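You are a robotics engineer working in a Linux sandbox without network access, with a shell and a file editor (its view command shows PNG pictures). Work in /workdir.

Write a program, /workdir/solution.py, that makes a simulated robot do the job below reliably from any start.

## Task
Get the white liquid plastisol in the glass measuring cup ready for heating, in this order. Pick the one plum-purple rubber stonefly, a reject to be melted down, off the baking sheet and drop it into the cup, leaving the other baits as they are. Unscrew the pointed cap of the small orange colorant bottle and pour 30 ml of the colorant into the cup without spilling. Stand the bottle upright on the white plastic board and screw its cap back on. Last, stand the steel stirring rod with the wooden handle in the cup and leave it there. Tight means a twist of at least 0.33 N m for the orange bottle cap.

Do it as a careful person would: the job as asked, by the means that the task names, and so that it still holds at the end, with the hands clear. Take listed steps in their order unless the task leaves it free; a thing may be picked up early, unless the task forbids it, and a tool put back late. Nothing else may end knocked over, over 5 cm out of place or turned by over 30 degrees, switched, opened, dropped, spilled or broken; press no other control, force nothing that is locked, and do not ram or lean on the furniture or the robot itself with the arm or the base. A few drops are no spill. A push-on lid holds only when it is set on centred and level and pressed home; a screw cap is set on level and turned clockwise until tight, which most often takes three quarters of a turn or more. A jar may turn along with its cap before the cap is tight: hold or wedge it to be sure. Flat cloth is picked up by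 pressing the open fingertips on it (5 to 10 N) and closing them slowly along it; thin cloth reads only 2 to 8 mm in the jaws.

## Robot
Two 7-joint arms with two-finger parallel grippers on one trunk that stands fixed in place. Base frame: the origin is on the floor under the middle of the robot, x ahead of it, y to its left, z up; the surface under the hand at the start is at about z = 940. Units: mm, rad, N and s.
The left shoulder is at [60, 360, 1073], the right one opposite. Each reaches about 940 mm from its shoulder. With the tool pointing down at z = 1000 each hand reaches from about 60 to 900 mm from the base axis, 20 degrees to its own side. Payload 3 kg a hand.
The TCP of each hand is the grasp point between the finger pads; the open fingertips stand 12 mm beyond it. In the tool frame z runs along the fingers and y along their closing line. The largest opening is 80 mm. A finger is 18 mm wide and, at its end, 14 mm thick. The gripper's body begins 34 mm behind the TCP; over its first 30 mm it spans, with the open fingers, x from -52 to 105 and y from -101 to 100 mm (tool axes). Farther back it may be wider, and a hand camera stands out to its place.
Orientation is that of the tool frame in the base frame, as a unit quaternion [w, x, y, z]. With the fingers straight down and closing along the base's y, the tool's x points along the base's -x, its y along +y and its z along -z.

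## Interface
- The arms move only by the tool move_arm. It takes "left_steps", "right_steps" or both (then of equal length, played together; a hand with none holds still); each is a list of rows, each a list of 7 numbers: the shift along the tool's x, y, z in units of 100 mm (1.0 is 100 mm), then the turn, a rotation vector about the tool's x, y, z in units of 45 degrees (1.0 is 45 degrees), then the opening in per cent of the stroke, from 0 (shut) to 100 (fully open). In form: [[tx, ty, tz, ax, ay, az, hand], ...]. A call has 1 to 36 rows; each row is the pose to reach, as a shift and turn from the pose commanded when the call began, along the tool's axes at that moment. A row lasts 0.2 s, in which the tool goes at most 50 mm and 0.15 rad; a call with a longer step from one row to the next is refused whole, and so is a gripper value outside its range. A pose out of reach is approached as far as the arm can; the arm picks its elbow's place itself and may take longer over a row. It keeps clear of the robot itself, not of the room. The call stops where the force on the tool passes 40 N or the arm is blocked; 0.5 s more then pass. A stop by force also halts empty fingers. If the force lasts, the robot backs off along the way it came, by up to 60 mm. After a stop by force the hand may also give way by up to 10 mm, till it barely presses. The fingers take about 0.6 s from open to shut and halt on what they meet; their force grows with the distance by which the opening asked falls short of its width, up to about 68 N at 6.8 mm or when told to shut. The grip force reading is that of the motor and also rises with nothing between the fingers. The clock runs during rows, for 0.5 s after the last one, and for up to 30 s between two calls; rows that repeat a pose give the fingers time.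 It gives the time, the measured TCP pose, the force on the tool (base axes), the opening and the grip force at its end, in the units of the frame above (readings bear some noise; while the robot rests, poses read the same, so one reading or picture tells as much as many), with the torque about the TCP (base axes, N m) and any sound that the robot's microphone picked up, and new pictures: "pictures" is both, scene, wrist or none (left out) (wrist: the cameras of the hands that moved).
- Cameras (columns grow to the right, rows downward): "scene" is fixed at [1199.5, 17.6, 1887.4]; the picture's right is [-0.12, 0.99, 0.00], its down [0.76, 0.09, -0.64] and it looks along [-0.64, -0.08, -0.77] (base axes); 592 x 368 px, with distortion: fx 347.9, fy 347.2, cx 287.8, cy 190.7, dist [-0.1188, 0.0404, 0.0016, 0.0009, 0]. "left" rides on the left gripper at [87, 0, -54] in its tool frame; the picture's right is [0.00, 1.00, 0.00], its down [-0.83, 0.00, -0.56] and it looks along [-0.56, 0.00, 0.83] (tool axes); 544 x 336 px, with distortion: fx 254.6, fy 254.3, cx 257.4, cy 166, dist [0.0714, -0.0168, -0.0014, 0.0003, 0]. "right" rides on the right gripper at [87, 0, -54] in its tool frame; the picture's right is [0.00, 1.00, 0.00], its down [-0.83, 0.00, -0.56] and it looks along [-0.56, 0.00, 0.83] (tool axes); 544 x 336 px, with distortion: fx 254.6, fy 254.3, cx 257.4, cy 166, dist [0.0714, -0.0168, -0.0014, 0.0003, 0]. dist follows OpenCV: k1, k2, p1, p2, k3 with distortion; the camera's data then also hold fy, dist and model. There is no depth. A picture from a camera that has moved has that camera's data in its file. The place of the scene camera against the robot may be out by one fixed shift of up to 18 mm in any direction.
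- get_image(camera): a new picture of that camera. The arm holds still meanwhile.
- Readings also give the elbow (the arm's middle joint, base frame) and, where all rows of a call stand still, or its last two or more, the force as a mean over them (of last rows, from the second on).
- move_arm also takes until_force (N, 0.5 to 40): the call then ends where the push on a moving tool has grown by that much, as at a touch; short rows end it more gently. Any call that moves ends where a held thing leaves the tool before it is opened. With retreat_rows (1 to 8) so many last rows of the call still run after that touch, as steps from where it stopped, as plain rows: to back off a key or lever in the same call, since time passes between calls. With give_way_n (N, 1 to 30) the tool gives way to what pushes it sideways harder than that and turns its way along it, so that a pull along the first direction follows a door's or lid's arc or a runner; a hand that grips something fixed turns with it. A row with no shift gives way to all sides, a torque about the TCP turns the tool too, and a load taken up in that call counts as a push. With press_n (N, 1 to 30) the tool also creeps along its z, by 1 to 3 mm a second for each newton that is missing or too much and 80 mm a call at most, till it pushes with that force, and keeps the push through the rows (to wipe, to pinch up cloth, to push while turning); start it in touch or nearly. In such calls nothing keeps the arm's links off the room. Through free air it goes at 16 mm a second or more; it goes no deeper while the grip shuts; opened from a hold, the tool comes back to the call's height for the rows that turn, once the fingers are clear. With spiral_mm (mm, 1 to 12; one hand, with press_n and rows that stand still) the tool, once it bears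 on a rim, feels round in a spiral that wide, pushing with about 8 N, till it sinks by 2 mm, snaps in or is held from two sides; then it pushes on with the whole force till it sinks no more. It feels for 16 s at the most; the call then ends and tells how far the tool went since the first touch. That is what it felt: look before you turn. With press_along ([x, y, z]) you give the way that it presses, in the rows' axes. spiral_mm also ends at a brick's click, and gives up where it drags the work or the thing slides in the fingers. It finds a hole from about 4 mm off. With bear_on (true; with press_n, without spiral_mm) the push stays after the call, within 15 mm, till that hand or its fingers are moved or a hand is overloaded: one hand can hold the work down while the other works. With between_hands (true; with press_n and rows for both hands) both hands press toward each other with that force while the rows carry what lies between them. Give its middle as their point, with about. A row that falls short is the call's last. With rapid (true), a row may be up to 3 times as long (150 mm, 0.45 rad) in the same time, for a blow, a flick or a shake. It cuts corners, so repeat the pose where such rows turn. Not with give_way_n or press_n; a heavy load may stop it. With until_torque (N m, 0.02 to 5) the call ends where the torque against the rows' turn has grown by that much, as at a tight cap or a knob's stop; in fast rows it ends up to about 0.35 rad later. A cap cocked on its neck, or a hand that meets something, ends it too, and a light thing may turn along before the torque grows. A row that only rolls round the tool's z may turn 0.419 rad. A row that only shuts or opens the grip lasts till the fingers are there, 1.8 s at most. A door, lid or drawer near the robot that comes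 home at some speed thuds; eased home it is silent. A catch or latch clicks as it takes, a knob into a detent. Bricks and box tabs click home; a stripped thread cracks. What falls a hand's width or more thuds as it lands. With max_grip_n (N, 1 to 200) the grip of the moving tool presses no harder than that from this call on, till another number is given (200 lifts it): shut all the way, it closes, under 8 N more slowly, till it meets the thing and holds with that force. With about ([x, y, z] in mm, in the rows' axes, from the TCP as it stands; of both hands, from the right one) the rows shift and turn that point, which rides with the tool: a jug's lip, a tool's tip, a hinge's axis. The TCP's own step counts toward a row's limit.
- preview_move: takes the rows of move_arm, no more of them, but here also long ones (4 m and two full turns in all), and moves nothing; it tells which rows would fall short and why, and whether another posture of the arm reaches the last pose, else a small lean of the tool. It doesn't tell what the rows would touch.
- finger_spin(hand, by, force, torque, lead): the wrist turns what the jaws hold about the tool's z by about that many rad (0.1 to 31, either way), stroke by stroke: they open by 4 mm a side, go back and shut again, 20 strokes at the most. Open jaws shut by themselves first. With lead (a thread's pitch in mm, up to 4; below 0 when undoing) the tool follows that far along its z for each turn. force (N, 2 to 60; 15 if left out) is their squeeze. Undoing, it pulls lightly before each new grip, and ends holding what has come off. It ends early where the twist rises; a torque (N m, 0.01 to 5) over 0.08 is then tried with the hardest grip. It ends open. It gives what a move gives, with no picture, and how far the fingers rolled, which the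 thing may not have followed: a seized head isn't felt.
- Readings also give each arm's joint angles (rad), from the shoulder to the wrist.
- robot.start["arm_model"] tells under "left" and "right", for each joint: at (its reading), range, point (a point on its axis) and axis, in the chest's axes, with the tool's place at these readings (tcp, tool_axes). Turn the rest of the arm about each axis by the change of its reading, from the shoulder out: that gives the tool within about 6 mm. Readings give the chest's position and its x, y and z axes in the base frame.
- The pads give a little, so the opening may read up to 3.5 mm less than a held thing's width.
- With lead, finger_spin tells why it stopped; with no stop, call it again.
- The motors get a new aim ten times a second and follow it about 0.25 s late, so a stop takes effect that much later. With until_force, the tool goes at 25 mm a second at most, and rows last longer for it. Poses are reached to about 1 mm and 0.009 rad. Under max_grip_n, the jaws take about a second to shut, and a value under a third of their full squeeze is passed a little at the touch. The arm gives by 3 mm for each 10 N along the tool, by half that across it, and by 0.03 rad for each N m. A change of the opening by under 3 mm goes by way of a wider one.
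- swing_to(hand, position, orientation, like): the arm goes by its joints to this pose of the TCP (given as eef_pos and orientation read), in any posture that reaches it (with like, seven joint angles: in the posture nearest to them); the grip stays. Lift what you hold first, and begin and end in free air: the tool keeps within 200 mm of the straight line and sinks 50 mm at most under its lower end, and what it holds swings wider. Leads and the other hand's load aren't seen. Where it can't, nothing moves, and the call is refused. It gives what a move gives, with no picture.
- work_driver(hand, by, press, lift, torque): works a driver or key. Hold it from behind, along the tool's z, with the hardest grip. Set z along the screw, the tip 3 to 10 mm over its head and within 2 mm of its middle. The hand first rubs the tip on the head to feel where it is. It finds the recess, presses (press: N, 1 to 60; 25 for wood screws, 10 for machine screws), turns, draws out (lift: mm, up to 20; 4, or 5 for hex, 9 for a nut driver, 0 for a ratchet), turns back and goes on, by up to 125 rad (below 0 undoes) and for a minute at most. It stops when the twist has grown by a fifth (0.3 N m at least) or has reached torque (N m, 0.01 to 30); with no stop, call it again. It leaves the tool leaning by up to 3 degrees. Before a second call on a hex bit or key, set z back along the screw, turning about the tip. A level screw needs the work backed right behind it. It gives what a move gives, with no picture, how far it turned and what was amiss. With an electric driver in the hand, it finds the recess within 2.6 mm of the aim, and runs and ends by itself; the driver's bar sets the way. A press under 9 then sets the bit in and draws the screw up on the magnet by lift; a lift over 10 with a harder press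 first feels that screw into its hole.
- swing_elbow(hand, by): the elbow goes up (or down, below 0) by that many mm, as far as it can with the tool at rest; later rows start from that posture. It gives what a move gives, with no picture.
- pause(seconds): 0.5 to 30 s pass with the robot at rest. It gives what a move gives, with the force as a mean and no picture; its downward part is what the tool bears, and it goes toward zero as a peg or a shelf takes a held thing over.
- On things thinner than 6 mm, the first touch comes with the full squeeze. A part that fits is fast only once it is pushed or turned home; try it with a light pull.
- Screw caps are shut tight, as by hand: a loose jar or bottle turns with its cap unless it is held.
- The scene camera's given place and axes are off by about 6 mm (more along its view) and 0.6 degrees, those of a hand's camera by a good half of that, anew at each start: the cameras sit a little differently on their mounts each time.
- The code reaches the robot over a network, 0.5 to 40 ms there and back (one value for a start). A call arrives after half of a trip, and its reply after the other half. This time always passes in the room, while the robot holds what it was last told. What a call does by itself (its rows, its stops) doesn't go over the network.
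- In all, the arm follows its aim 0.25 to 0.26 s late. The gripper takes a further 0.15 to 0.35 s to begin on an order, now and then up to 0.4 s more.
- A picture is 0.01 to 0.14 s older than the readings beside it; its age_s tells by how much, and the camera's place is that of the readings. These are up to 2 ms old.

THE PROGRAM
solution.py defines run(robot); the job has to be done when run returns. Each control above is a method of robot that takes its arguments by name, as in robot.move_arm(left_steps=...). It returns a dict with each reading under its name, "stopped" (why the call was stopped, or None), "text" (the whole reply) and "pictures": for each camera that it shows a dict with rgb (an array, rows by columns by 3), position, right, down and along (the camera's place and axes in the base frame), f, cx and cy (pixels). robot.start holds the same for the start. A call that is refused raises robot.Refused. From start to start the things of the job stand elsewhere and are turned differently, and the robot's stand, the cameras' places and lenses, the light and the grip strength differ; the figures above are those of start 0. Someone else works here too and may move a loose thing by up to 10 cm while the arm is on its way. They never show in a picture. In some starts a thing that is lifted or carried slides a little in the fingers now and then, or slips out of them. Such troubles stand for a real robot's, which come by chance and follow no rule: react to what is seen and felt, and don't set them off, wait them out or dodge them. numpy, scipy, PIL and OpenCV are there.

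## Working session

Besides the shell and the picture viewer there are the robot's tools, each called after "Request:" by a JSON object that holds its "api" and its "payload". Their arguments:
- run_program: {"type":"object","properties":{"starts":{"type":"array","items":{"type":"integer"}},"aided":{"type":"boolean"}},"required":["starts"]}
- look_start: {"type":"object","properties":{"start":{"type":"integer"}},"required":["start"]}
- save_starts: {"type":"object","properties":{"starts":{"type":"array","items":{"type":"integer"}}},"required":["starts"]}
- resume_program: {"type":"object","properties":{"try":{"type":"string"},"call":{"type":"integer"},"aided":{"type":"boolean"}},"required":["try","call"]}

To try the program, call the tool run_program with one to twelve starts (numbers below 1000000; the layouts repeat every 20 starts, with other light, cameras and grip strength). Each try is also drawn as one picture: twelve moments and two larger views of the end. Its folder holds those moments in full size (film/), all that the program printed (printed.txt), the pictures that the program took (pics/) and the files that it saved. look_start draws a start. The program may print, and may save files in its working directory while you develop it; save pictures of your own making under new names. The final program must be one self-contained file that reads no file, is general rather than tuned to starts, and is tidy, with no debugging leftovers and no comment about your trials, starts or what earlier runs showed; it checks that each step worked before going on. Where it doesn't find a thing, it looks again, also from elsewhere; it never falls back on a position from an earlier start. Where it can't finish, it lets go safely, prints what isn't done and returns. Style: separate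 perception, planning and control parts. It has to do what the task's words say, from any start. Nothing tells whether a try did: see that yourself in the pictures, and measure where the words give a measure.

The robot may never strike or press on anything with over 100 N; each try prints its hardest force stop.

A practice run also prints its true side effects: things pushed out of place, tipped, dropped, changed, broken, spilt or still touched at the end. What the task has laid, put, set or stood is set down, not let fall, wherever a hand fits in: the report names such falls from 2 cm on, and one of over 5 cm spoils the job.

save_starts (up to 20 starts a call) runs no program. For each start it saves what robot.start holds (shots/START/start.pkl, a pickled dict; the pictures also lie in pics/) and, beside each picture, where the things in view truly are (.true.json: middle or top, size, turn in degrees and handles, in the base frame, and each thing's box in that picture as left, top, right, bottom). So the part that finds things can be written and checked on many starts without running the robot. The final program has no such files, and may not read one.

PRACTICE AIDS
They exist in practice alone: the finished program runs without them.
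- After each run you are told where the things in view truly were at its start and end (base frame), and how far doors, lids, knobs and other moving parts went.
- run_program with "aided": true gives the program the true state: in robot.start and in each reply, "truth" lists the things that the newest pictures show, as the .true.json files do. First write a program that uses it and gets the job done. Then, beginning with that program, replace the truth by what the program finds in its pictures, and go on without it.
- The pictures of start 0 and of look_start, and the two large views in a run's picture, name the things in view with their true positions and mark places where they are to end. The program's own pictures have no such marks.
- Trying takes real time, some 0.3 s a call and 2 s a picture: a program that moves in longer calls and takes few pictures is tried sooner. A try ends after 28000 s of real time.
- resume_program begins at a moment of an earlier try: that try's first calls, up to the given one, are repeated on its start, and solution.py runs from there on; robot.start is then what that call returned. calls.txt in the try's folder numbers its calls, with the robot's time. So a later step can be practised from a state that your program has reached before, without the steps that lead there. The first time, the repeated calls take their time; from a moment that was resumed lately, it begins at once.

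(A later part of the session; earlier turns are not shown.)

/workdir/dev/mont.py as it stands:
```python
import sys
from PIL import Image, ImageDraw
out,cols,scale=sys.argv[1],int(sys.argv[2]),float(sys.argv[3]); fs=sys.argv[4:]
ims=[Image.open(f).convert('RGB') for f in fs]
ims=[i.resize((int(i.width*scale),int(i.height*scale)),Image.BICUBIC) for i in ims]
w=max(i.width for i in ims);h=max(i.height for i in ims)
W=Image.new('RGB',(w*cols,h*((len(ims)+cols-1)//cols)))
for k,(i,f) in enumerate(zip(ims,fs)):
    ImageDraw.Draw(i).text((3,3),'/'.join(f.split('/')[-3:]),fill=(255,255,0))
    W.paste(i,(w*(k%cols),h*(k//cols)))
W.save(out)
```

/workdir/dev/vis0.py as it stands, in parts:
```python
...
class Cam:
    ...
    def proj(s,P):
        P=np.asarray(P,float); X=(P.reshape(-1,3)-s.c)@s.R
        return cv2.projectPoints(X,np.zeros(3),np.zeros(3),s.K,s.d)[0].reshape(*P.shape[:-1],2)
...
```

View /tmp/m1.png

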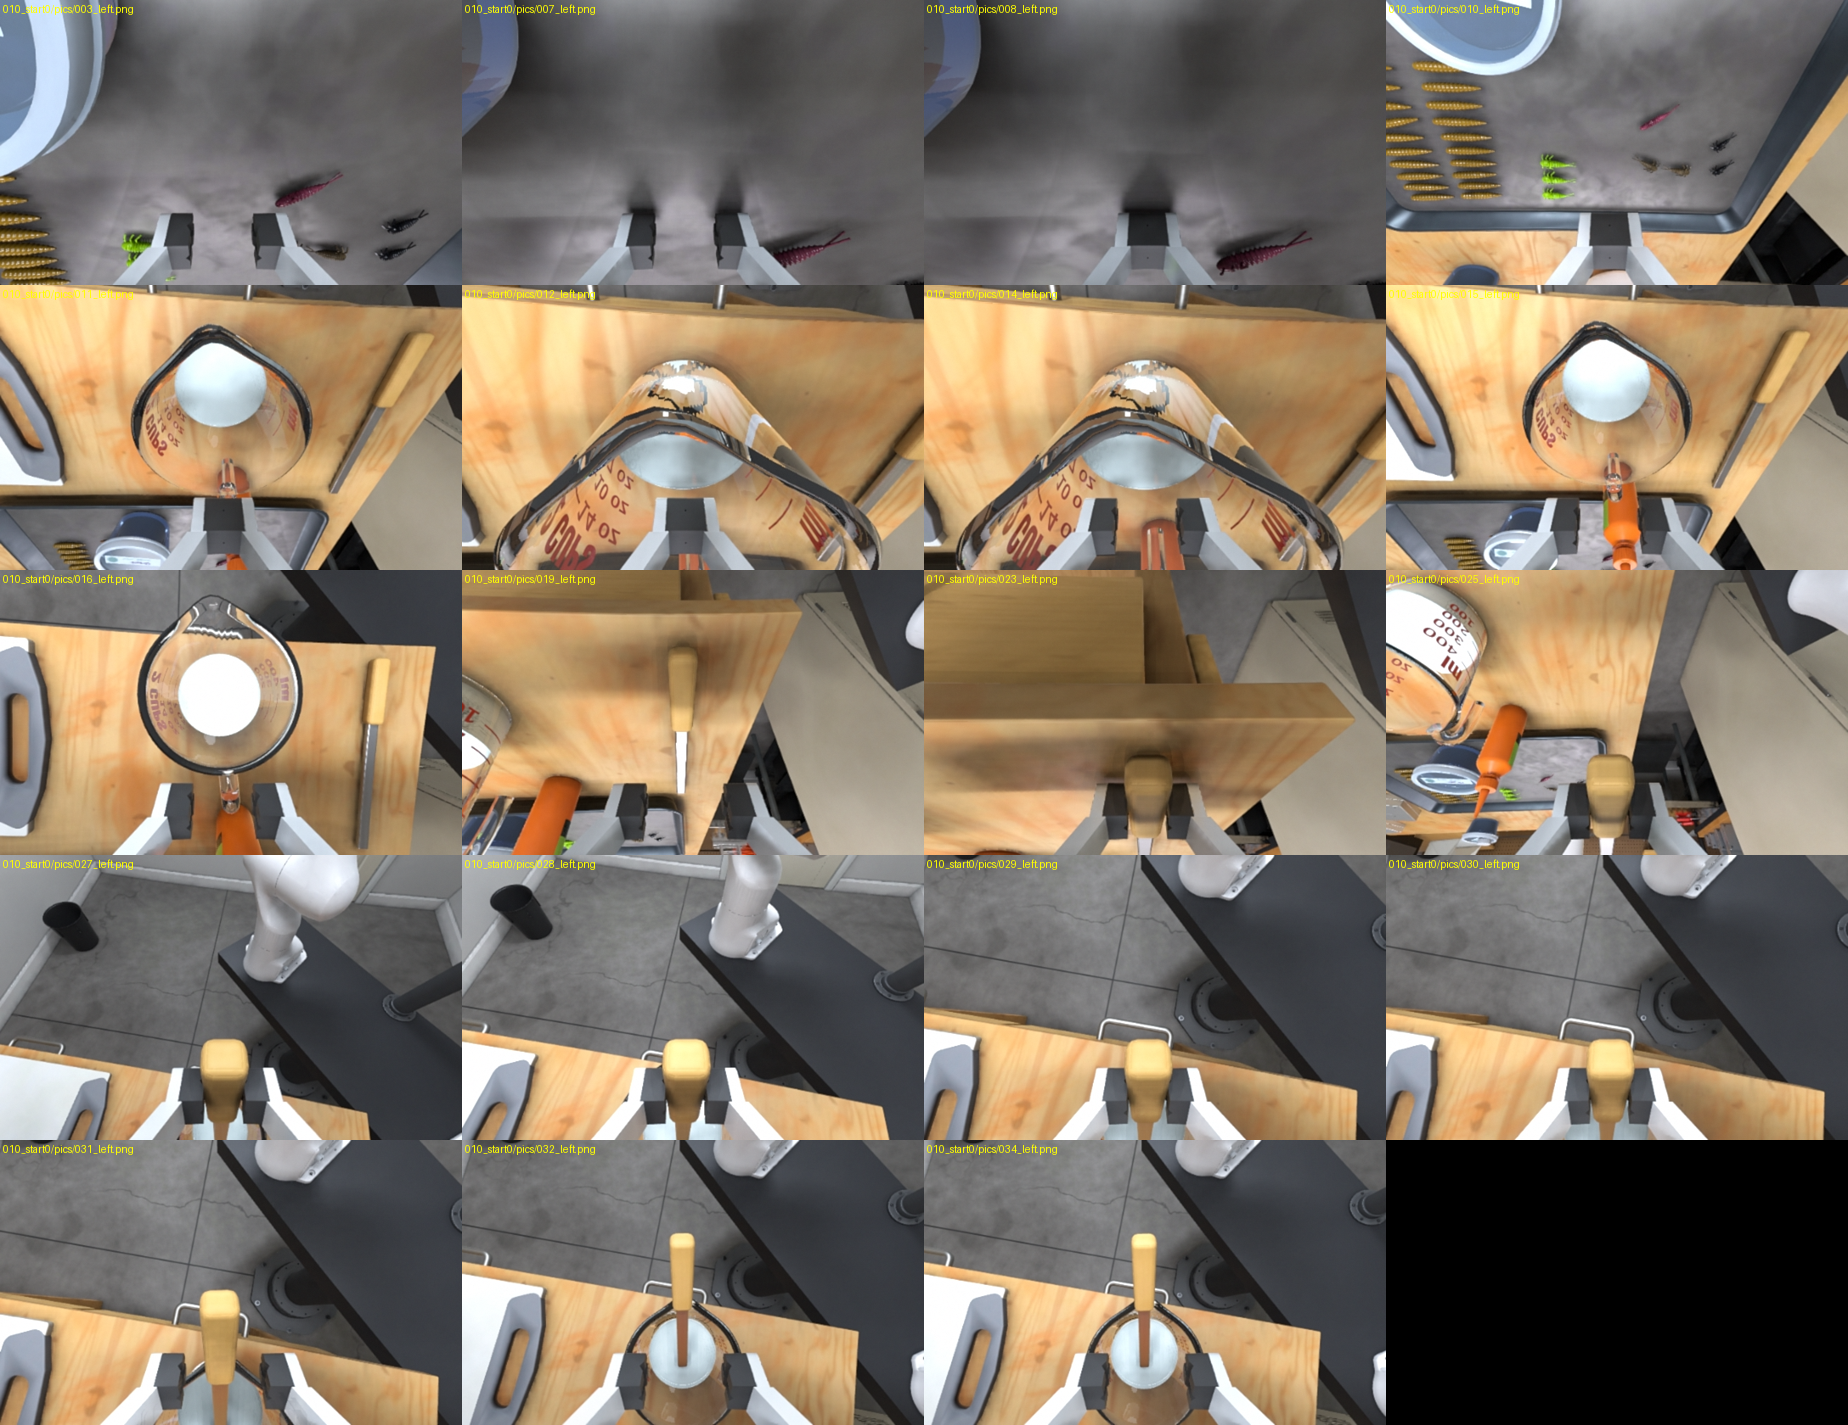

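```bash
cd /workdir; cat > dev/data.py <<'E'
import json,glob,os,numpy as np,cv2
def load(f):
    f=f[:-4] if f.endswith('.png') else f
    d=json.load(open(f+'.json')); d['rgb']=cv2.imread(f+'.png')[:,:,::-1].copy(); return d
def layout(s):
    T={}
    for c in ['scene','left','right']:
        for t in json.load(open(f'/workdir/shots/{s%20}/pics/000_{c}.true.json'))['things']: T[t['name']]=t
    return T
def u(a): a=np.radians(a); return np.array([np.cos(a),np.sin(a)])
def cupc(T): t=T['measuring cup']; return np.array(t['centre'][:2])+16*u(t['yaw'])
SURV=[21,23,25,28,31,33]
def surv(s):
    f=sorted(glob.glob(f'/workdir/runs/008_start{s}/pics/*.png')); L=[x for x in f if 'left' in x]; R=[x for x in f if 'right' in x]
    return dict(cl=L[1],cr=R[1],sheet=L[2],board=R[2],fly=L[3],b0=R[3],b1=R[4],cup=L[4],rod=L[5])
def tile(ims,cols,out,scale=1):
    ims=[cv2.cvtColor(i,cv2.COLOR_GRAY2RGB) if i.ndim==2 else i for i in ims]
    ims=[cv2.resize(np.clip(i,0,255).astype(np.uint8),None,fx=scale,fy=scale,interpolation=cv2.INTER_AREA if scale<1 else cv2.INTER_CUBIC) for i in ims]
    h=max(i.shape[0] for i in ims);w=max(i.shape[1] for i in ims); W=np.zeros((h*((len(ims)+cols-1)//cols),w*cols,3),np.uint8)
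    for k,i in enumerate(ims): W[h*(k//cols):h*(k//cols)+i.shape[0],w*(k%cols):w*(k%cols)+i.shape[1]]=i
    cv2.imwrite(out,W[:,:,::-1])
E
cat runs/008_start21/pics/001_left.json; cat > /tmp/a.py <<'E'
import sys; sys.path.insert(0,'/workdir/dev')
from data import *; from vis0 import Cam
def hsv(c,P):
    uv=np.round(c.proj(np.array(P,float))).astype(int); H,W=c.rgb.shape[:2]
    if not(2<uv[0]<W-2 and 2<uv[1]<H-2): return '      -      '
    px=np.median(c.rgb[uv[1]-1:uv[1]+2,uv[0]-1:uv[0]+2].reshape(-1,3),0).astype(np.float32)/255
    h,s,v=cv2.cvtColor(px[None,None],cv2.COLOR_RGB2HSV)[0,0]; return '%3d/%.2f/%.2f'%(h,s,v)
for s in SURV:
    T=layout(s); F=surv(s); C={k:Cam(load(v)) for k,v in F.items()}
    r=T['stirring rod']; d=np.r_[u(r['yaw']),0]; n=np.array([-d[1],d[0],0]); rc=np.array(r['centre']); b=T['orange colorant bottle']['centre']
    print(s,'handle',hsv(C['rod'],rc-75*d+[0,0,6]),'steel',hsv(C['rod'],rc+30*d),'wood',hsv(C['rod'],rc-75*d+25*n-[0,0,8]),hsv(C['rod'],rc-75*d-25*n-[0,0,8]),'disc',hsv(C['cup'],[*cupc(T),976]),'cap',hsv(C['b0'],[b[0],b[1],1068]),'body',hsv(C['b0'],[b[0],b[1],1035]),hsv(C['b0'],[b[0],b[1],940]),'board',hsv(C['board'],T['white board']['top']))
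ims=[]
for s in SURV:
    F=surv(s)
    for k in ('fly','b0','b1','rod'): ims.append(load(F[k])['rgb'])
tile(ims,4,'/tmp/m1.png',.8)
E
python3 /tmp/a.py
```

```text
{"position": [377.7, 175.1, 1330.3], "right": [0.0031, 1.0, 0.0033], "down": [0.987, -0.0035, 0.1611], "along": [0.1611, 0.0028, -0.987], "f": 254.6, "cx": 257.4, "cy": 166.0, "fy": 254.3, "dist": [0.0714, -0.0168, -0.0014, 0.0003, 0], "model": "radial", "age_s": 0.03}21 handle  35/0.57/0.94 steel   0/0.00/1.00 wood  33/0.51/0.84  33/0.58/0.75 disc  73/0.07/0.74 cap  25/0.95/0.67 body  23/0.83/0.84  90/0.19/0.33 board 128/0.03/0.81
23 handle  35/0.50/0.78 steel 240/0.01/0.93 wood  33/0.47/0.62  29/0.53/0.64 disc 198/0.09/0.87 cap  21/0.94/0.44 body  20/0.88/0.45  23/0.91/0.48 board 120/0.01/0.69
25 handle  40/0.41/1.00 steel 210/0.03/0.53 wood  32/0.41/0.87  32/0.39/0.89 disc 189/0.09/0.85 cap  23/0.93/0.45 body  22/0.84/0.49  40/0.58/0.19 board 162/0.04/0.66
28 handle  31/0.57/0.81 steel  35/0.09/1.00 wood  29/0.56/0.71  29/0.54/0.65 disc  37/0.04/0.73 cap  22/0.93/0.40 body  21/0.81/0.49  53/0.62/0.16 board 154/0.03/0.84
31 handle  57/0.29/1.00 steel  23/0.07/0.53 wood  11/0.06/0.33  32/0.44/0.98 disc 179/0.03/0.96 cap  22/0.94/0.67 body  21/0.85/0.77  22/0.89/0.75 board  29/0.06/0.98
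33 handle  35/0.50/0.69 steel  32/0.38/0.36 wood  33/0.39/0.65  26/0.60/0.56 disc 195/0.11/0.83 cap  19/0.86/0.45 body  19/0.81/0.52  21/0.83/0.53 board  96/0.02/0.82
```

View /tmp/m1.png

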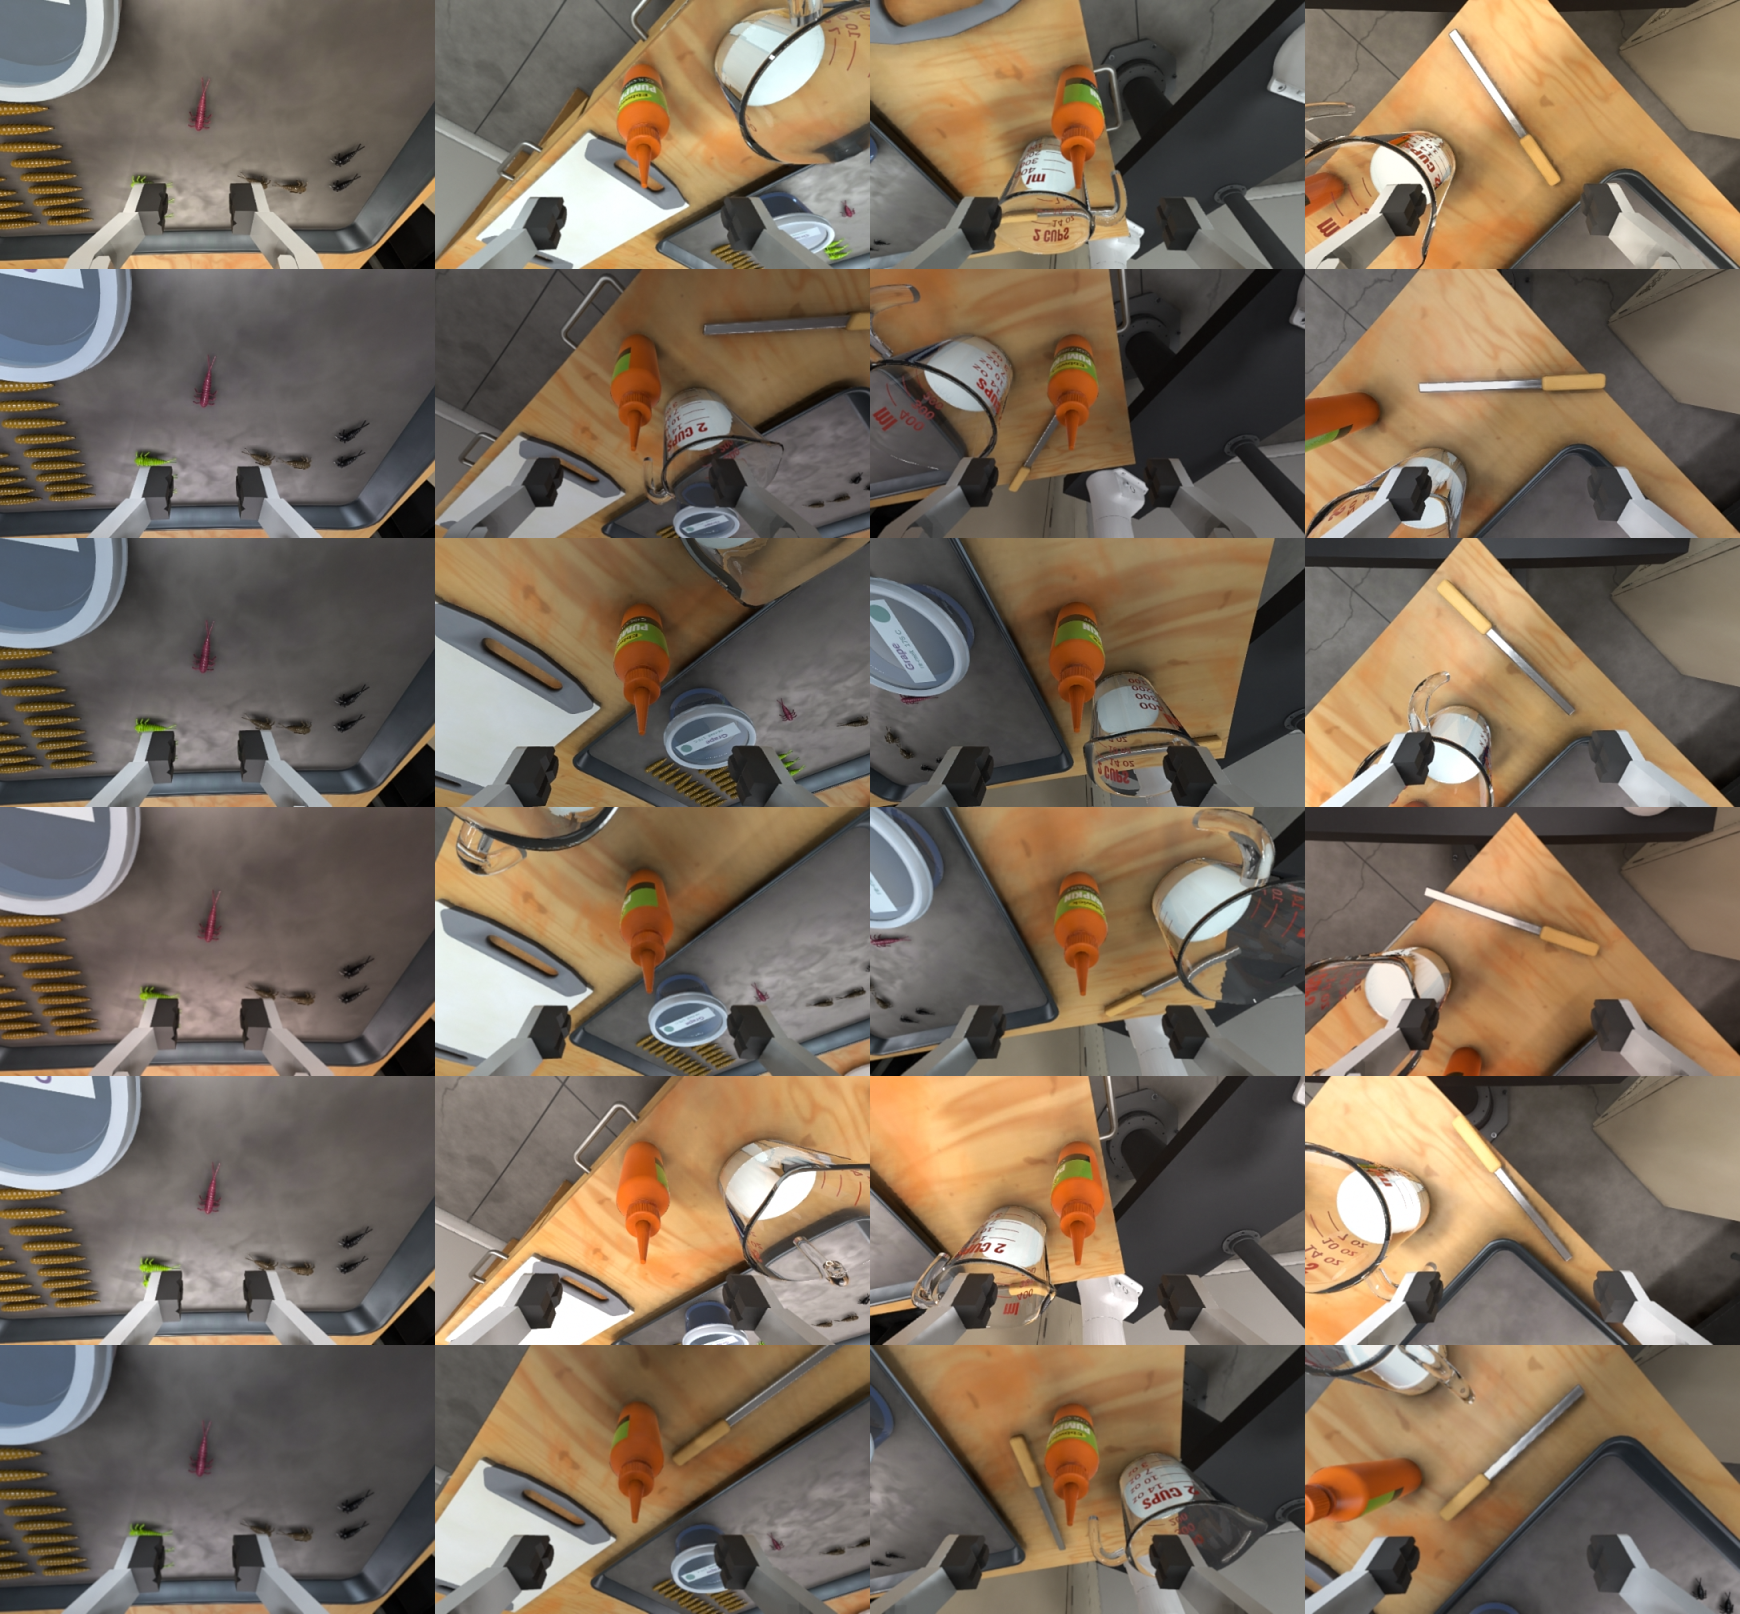

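```bash
cd /workdir; cat > /tmp/a.py <<'E'
import sys; sys.path.insert(0,'/workdir/dev')
from data import *; from vis0 import Cam
ims=[]
for s,k in ((21,'b1'),(31,'cr'),(33,'b0'),(28,'cl')):
    im=load(surv(s)[k])['rgb']; f=cv2.GaussianBlur(im.astype(np.float32),(0,0),.7); R,G,B=f[...,0],f[...,1],f[...,2]
    mx=f.max(2); sat=(mx-f.min(2))/(mx+6)
    o=(R-G)/(R+8)
    ims+=[im,(sat-.4)/.5*255,(o-.15)/.45*255]
tile(ims,3,'/tmp/m1.png',1)
E
python3 /tmp/a.py
```

```text
(no output)
```

View /tmp/m1.png

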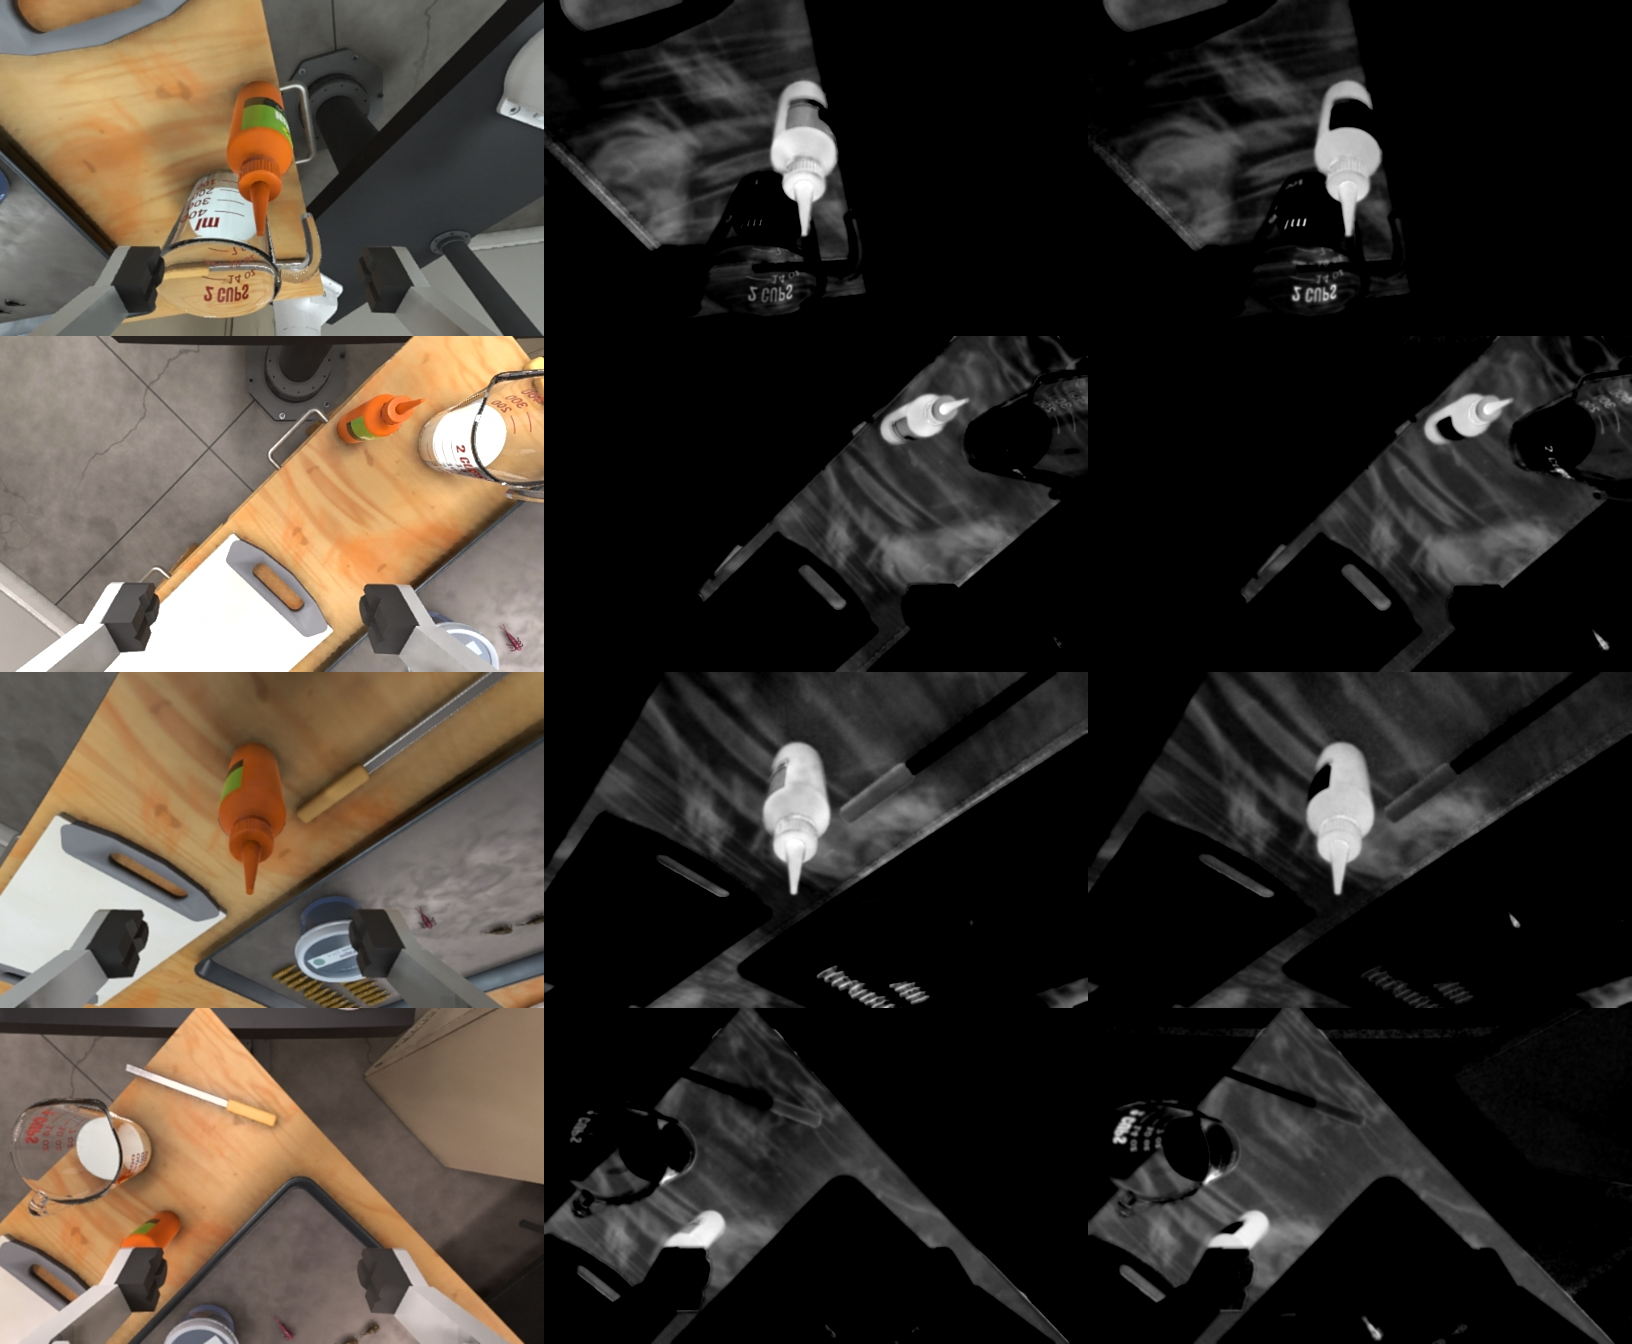

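```bash
cd /workdir; ls runs/004_start0/pics/*.png | xargs -n1 basename | tr '\n' ' '; cat > /tmp/a.py <<'E'
import sys; sys.path.insert(0,'/workdir/dev')
from data import *; from vis0 import Cam
from scipy import ndimage as ndi
def edges(im,thr=.70):
    f=cv2.GaussianBlur(im.astype(np.float32),(0,0),.6); mx=f.max(2); sat=(mx-f.min(2))/(mx+6)
    big=cv2.resize(sat,None,fx=3,fy=3,interpolation=cv2.INTER_LINEAR); m=(big>thr).astype(np.uint8)
    cs,_=cv2.findContours(m,cv2.RETR_EXTERNAL,cv2.CHAIN_APPROX_NONE); c=max(cs,key=cv2.contourArea)[:,0][::6]
    return (c+.5)/3-.5
def plot(items):
    S=6; W=np.zeros((170*S,40*S),np.float32)
    for f,base in items:
        c=Cam(load(f)); d=c.ray(edges(c.rgb)); d/=np.linalg.norm(d,axis=1)[:,None]
        t=np.arange(20,260,.1); P=c.c-np.array(base)+d[:,None]*t[:,None]
        r=np.hypot(P[...,0],P[...,1]); s=P[...,2]
        for a,b in zip(r,s):
            ok=(a<39.8)&(b>-4)&(b<165.8); tmp=np.unique(np.c_[((166-b[ok])*S).astype(int),(a[ok]*S).astype(int)],axis=0); W[tmp[:,0],tmp[:,1]]+=1
    im=cv2.cvtColor(np.clip(W*14,0,255).astype(np.uint8),cv2.COLOR_GRAY2RGB)
    for z in range(0,166,10): cv2.line(im,(0,(166-z)*S),(240,(166-z)*S),(0,120,255),1); cv2.putText(im,str(z),(200,(166-z)*S-2),0,.45,(255,255,0))
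    for r in range(5,40,5): cv2.line(im,(r*S,0),(r*S,1020),(0,120,255),1)
    return im
A=plot([('runs/009_start0/pics/077_left.png',[756.7,-219.7,951])])
B=plot([('runs/009_start0/pics/086_left.png',[756.4,-219.8,951])])
Cc=plot([('runs/009_start0/pics/078_right.png',[756.7,-219.7,951])])
o=[plot([(surv(s)[k],[*layout(s)['orange colorant bottle']['centre'][:2],940]) for k in ('b0',)]) for s in (21,25,33)]
f=sorted(glob.glob('runs/004_start0/pics/*left.png'));print(f)
D=plot([(f[1],[712,-231,1069])])
tile([A,B,Cc,D]+o,7,'/tmp/m1.png')
E
python3 /tmp/a.py
```

```text
000_left.png 000_right.png 000_scene.png 004_right.png 007_right.png 010_left.png 015_left.png 015_scene.png 016_left.png 025_left.png 026_right.png ['runs/004_start0/pics/000_left.png', 'runs/004_start0/pics/010_left.png', 'runs/004_start0/pics/015_left.png', 'runs/004_start0/pics/016_left.png', 'runs/004_start0/pics/025_left.png']
```

View /tmp/m1.png

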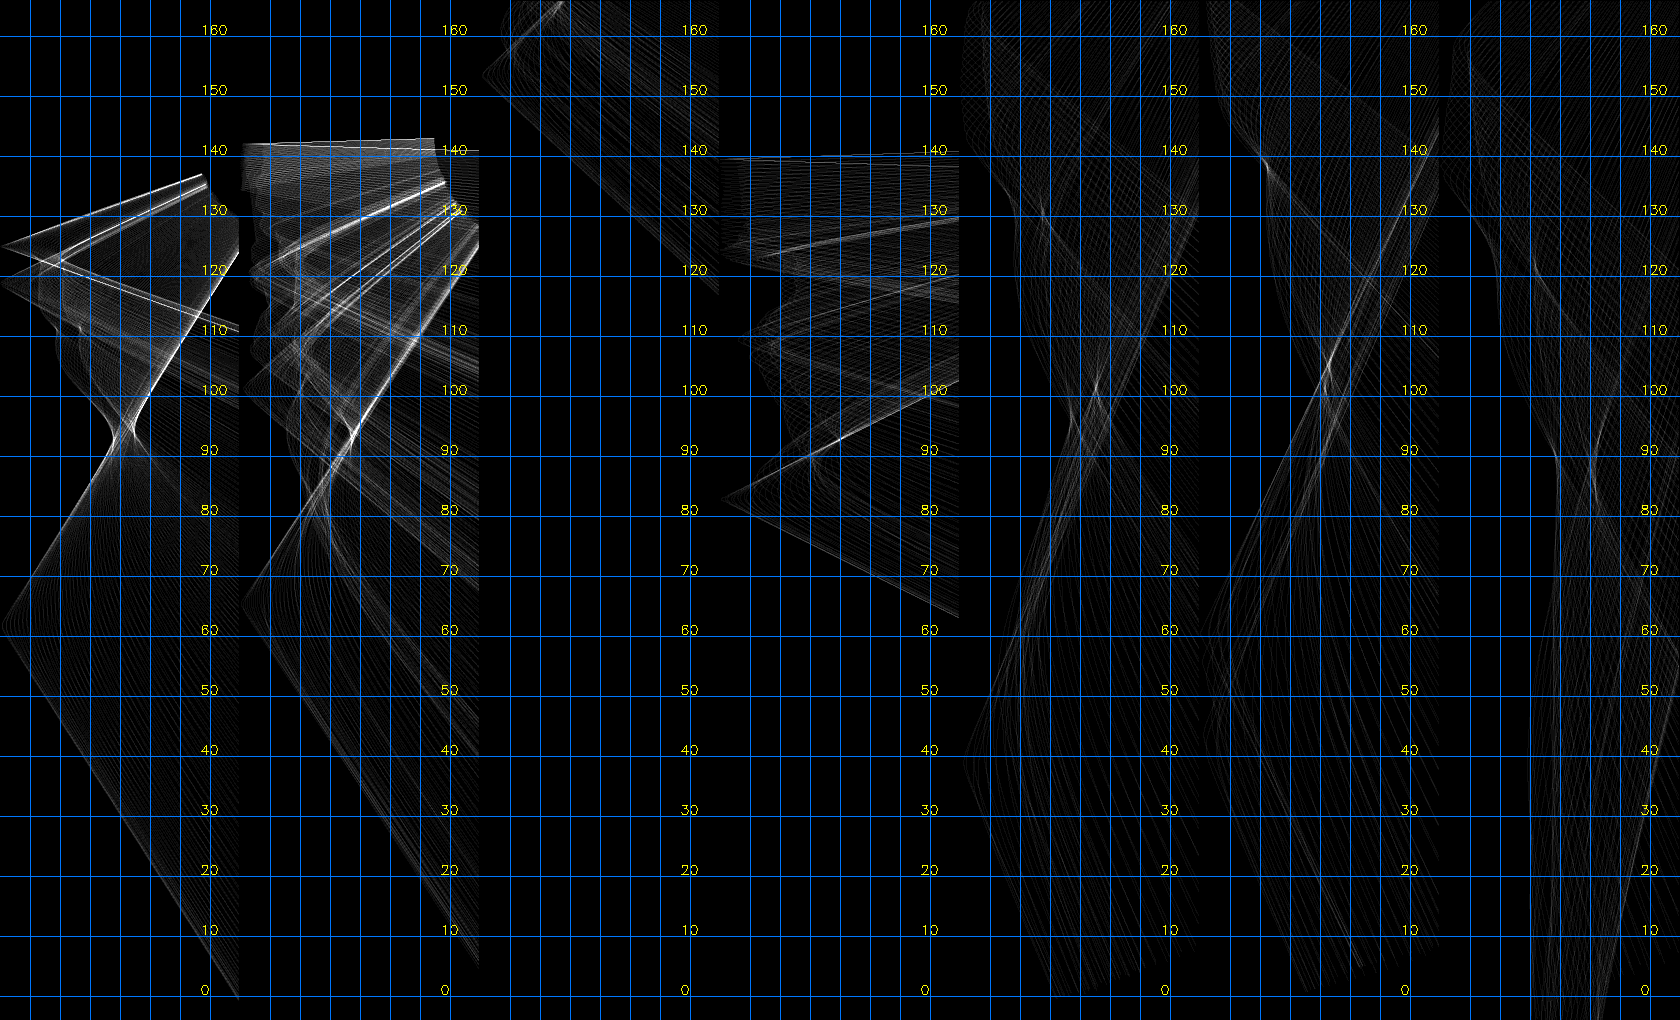

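```bash
cd /workdir; cat > /tmp/a.py <<'E'
import sys; sys.path.insert(0,'/workdir/dev')
from data import *; from vis0 import Cam
ims=[]
for f in ('004_start0/pics/010_left','004_start0/pics/016_left','009_start0/pics/077_left','004_start0/pics/004_right','009_start0/pics/080_right'):
    im=load('runs/'+f)['rgb']; g=cv2.GaussianBlur(im.astype(np.float32),(0,0),.6); R,G,B=g[...,0],g[...,1],g[...,2]
    o=(R-G)/(R+4)
    ims+=[im[:,140:380],((o-.15)/.5*255)[:,140:380]]
tile(ims[::2]+ims[1::2],5,'/tmp/m1.png',1.55)
E
python3 /tmp/a.py
```

```text
(no output)
```

View /tmp/m1.png

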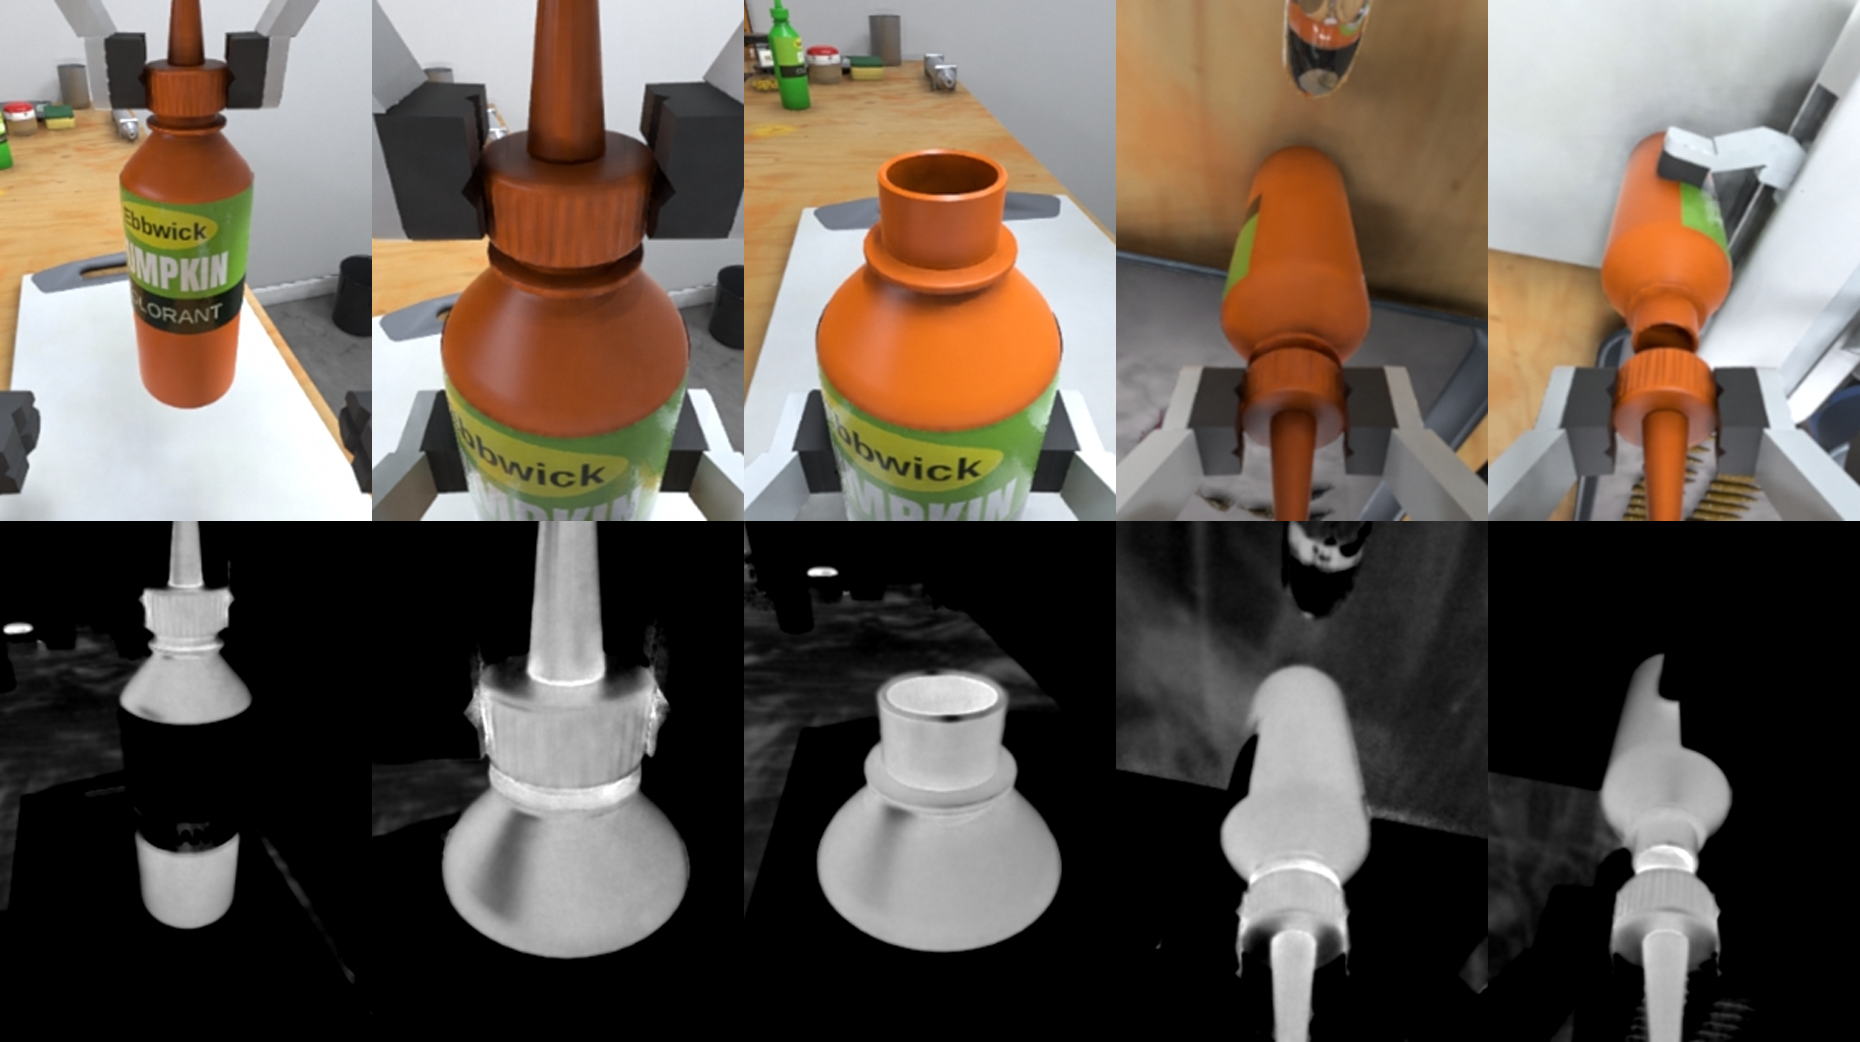

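```bash
cd /workdir; cat > /tmp/a.py <<'E'
import sys; sys.path.insert(0,'/workdir/dev')
from data import *; from vis0 import Cam
ims=[]
its=[(surv(s)['cup'],s) for s in SURV]+[('runs/010_start0/pics/016_left',0),('runs/010_start0/pics/011_left',0)]
for f,s in its:
    T=layout(s); c=Cam(load(f)); cc=cupc(T); y=np.radians(T['measuring cup']['yaw'])
    a=y+np.radians(np.arange(-90,270,.75)); r=np.arange(110,20,-.5)
    P=np.stack([cc[0]+np.outer(r,np.cos(a)),cc[1]+np.outer(r,np.sin(a)),np.full((len(r),len(a)),1056.)],-1)
    uv=c.proj(P).astype(np.float32); im=cv2.remap(c.rgb,uv[...,0],uv[...,1],1)
    for rr in range(30,110,10): im[int((110-rr)*2),::8]=(0,0,255)
    ims.append(im)
tile(ims,2,'/tmp/m1.png',1.6)
E
python3 /tmp/a.py; ls runs/007_start0/pics/*.png | xargs -n1 basename | tr '\n' ' '; python3 dev/mont.py /tmp/m2.png 3 0.9 $(ls runs/007_start0/pics/*.png | tail -4) $(ls runs/006_start0/pics/*left.png | tail -6 | head -2)
```

```text
039_left.png 041_right.png 045_right.png 047_right.png 050_right.png 051_left.png 053_right.png 054_left.png 061_right.png 064_right.png 065_left.png 067_right.png 068_left.png 075_right.png 
```

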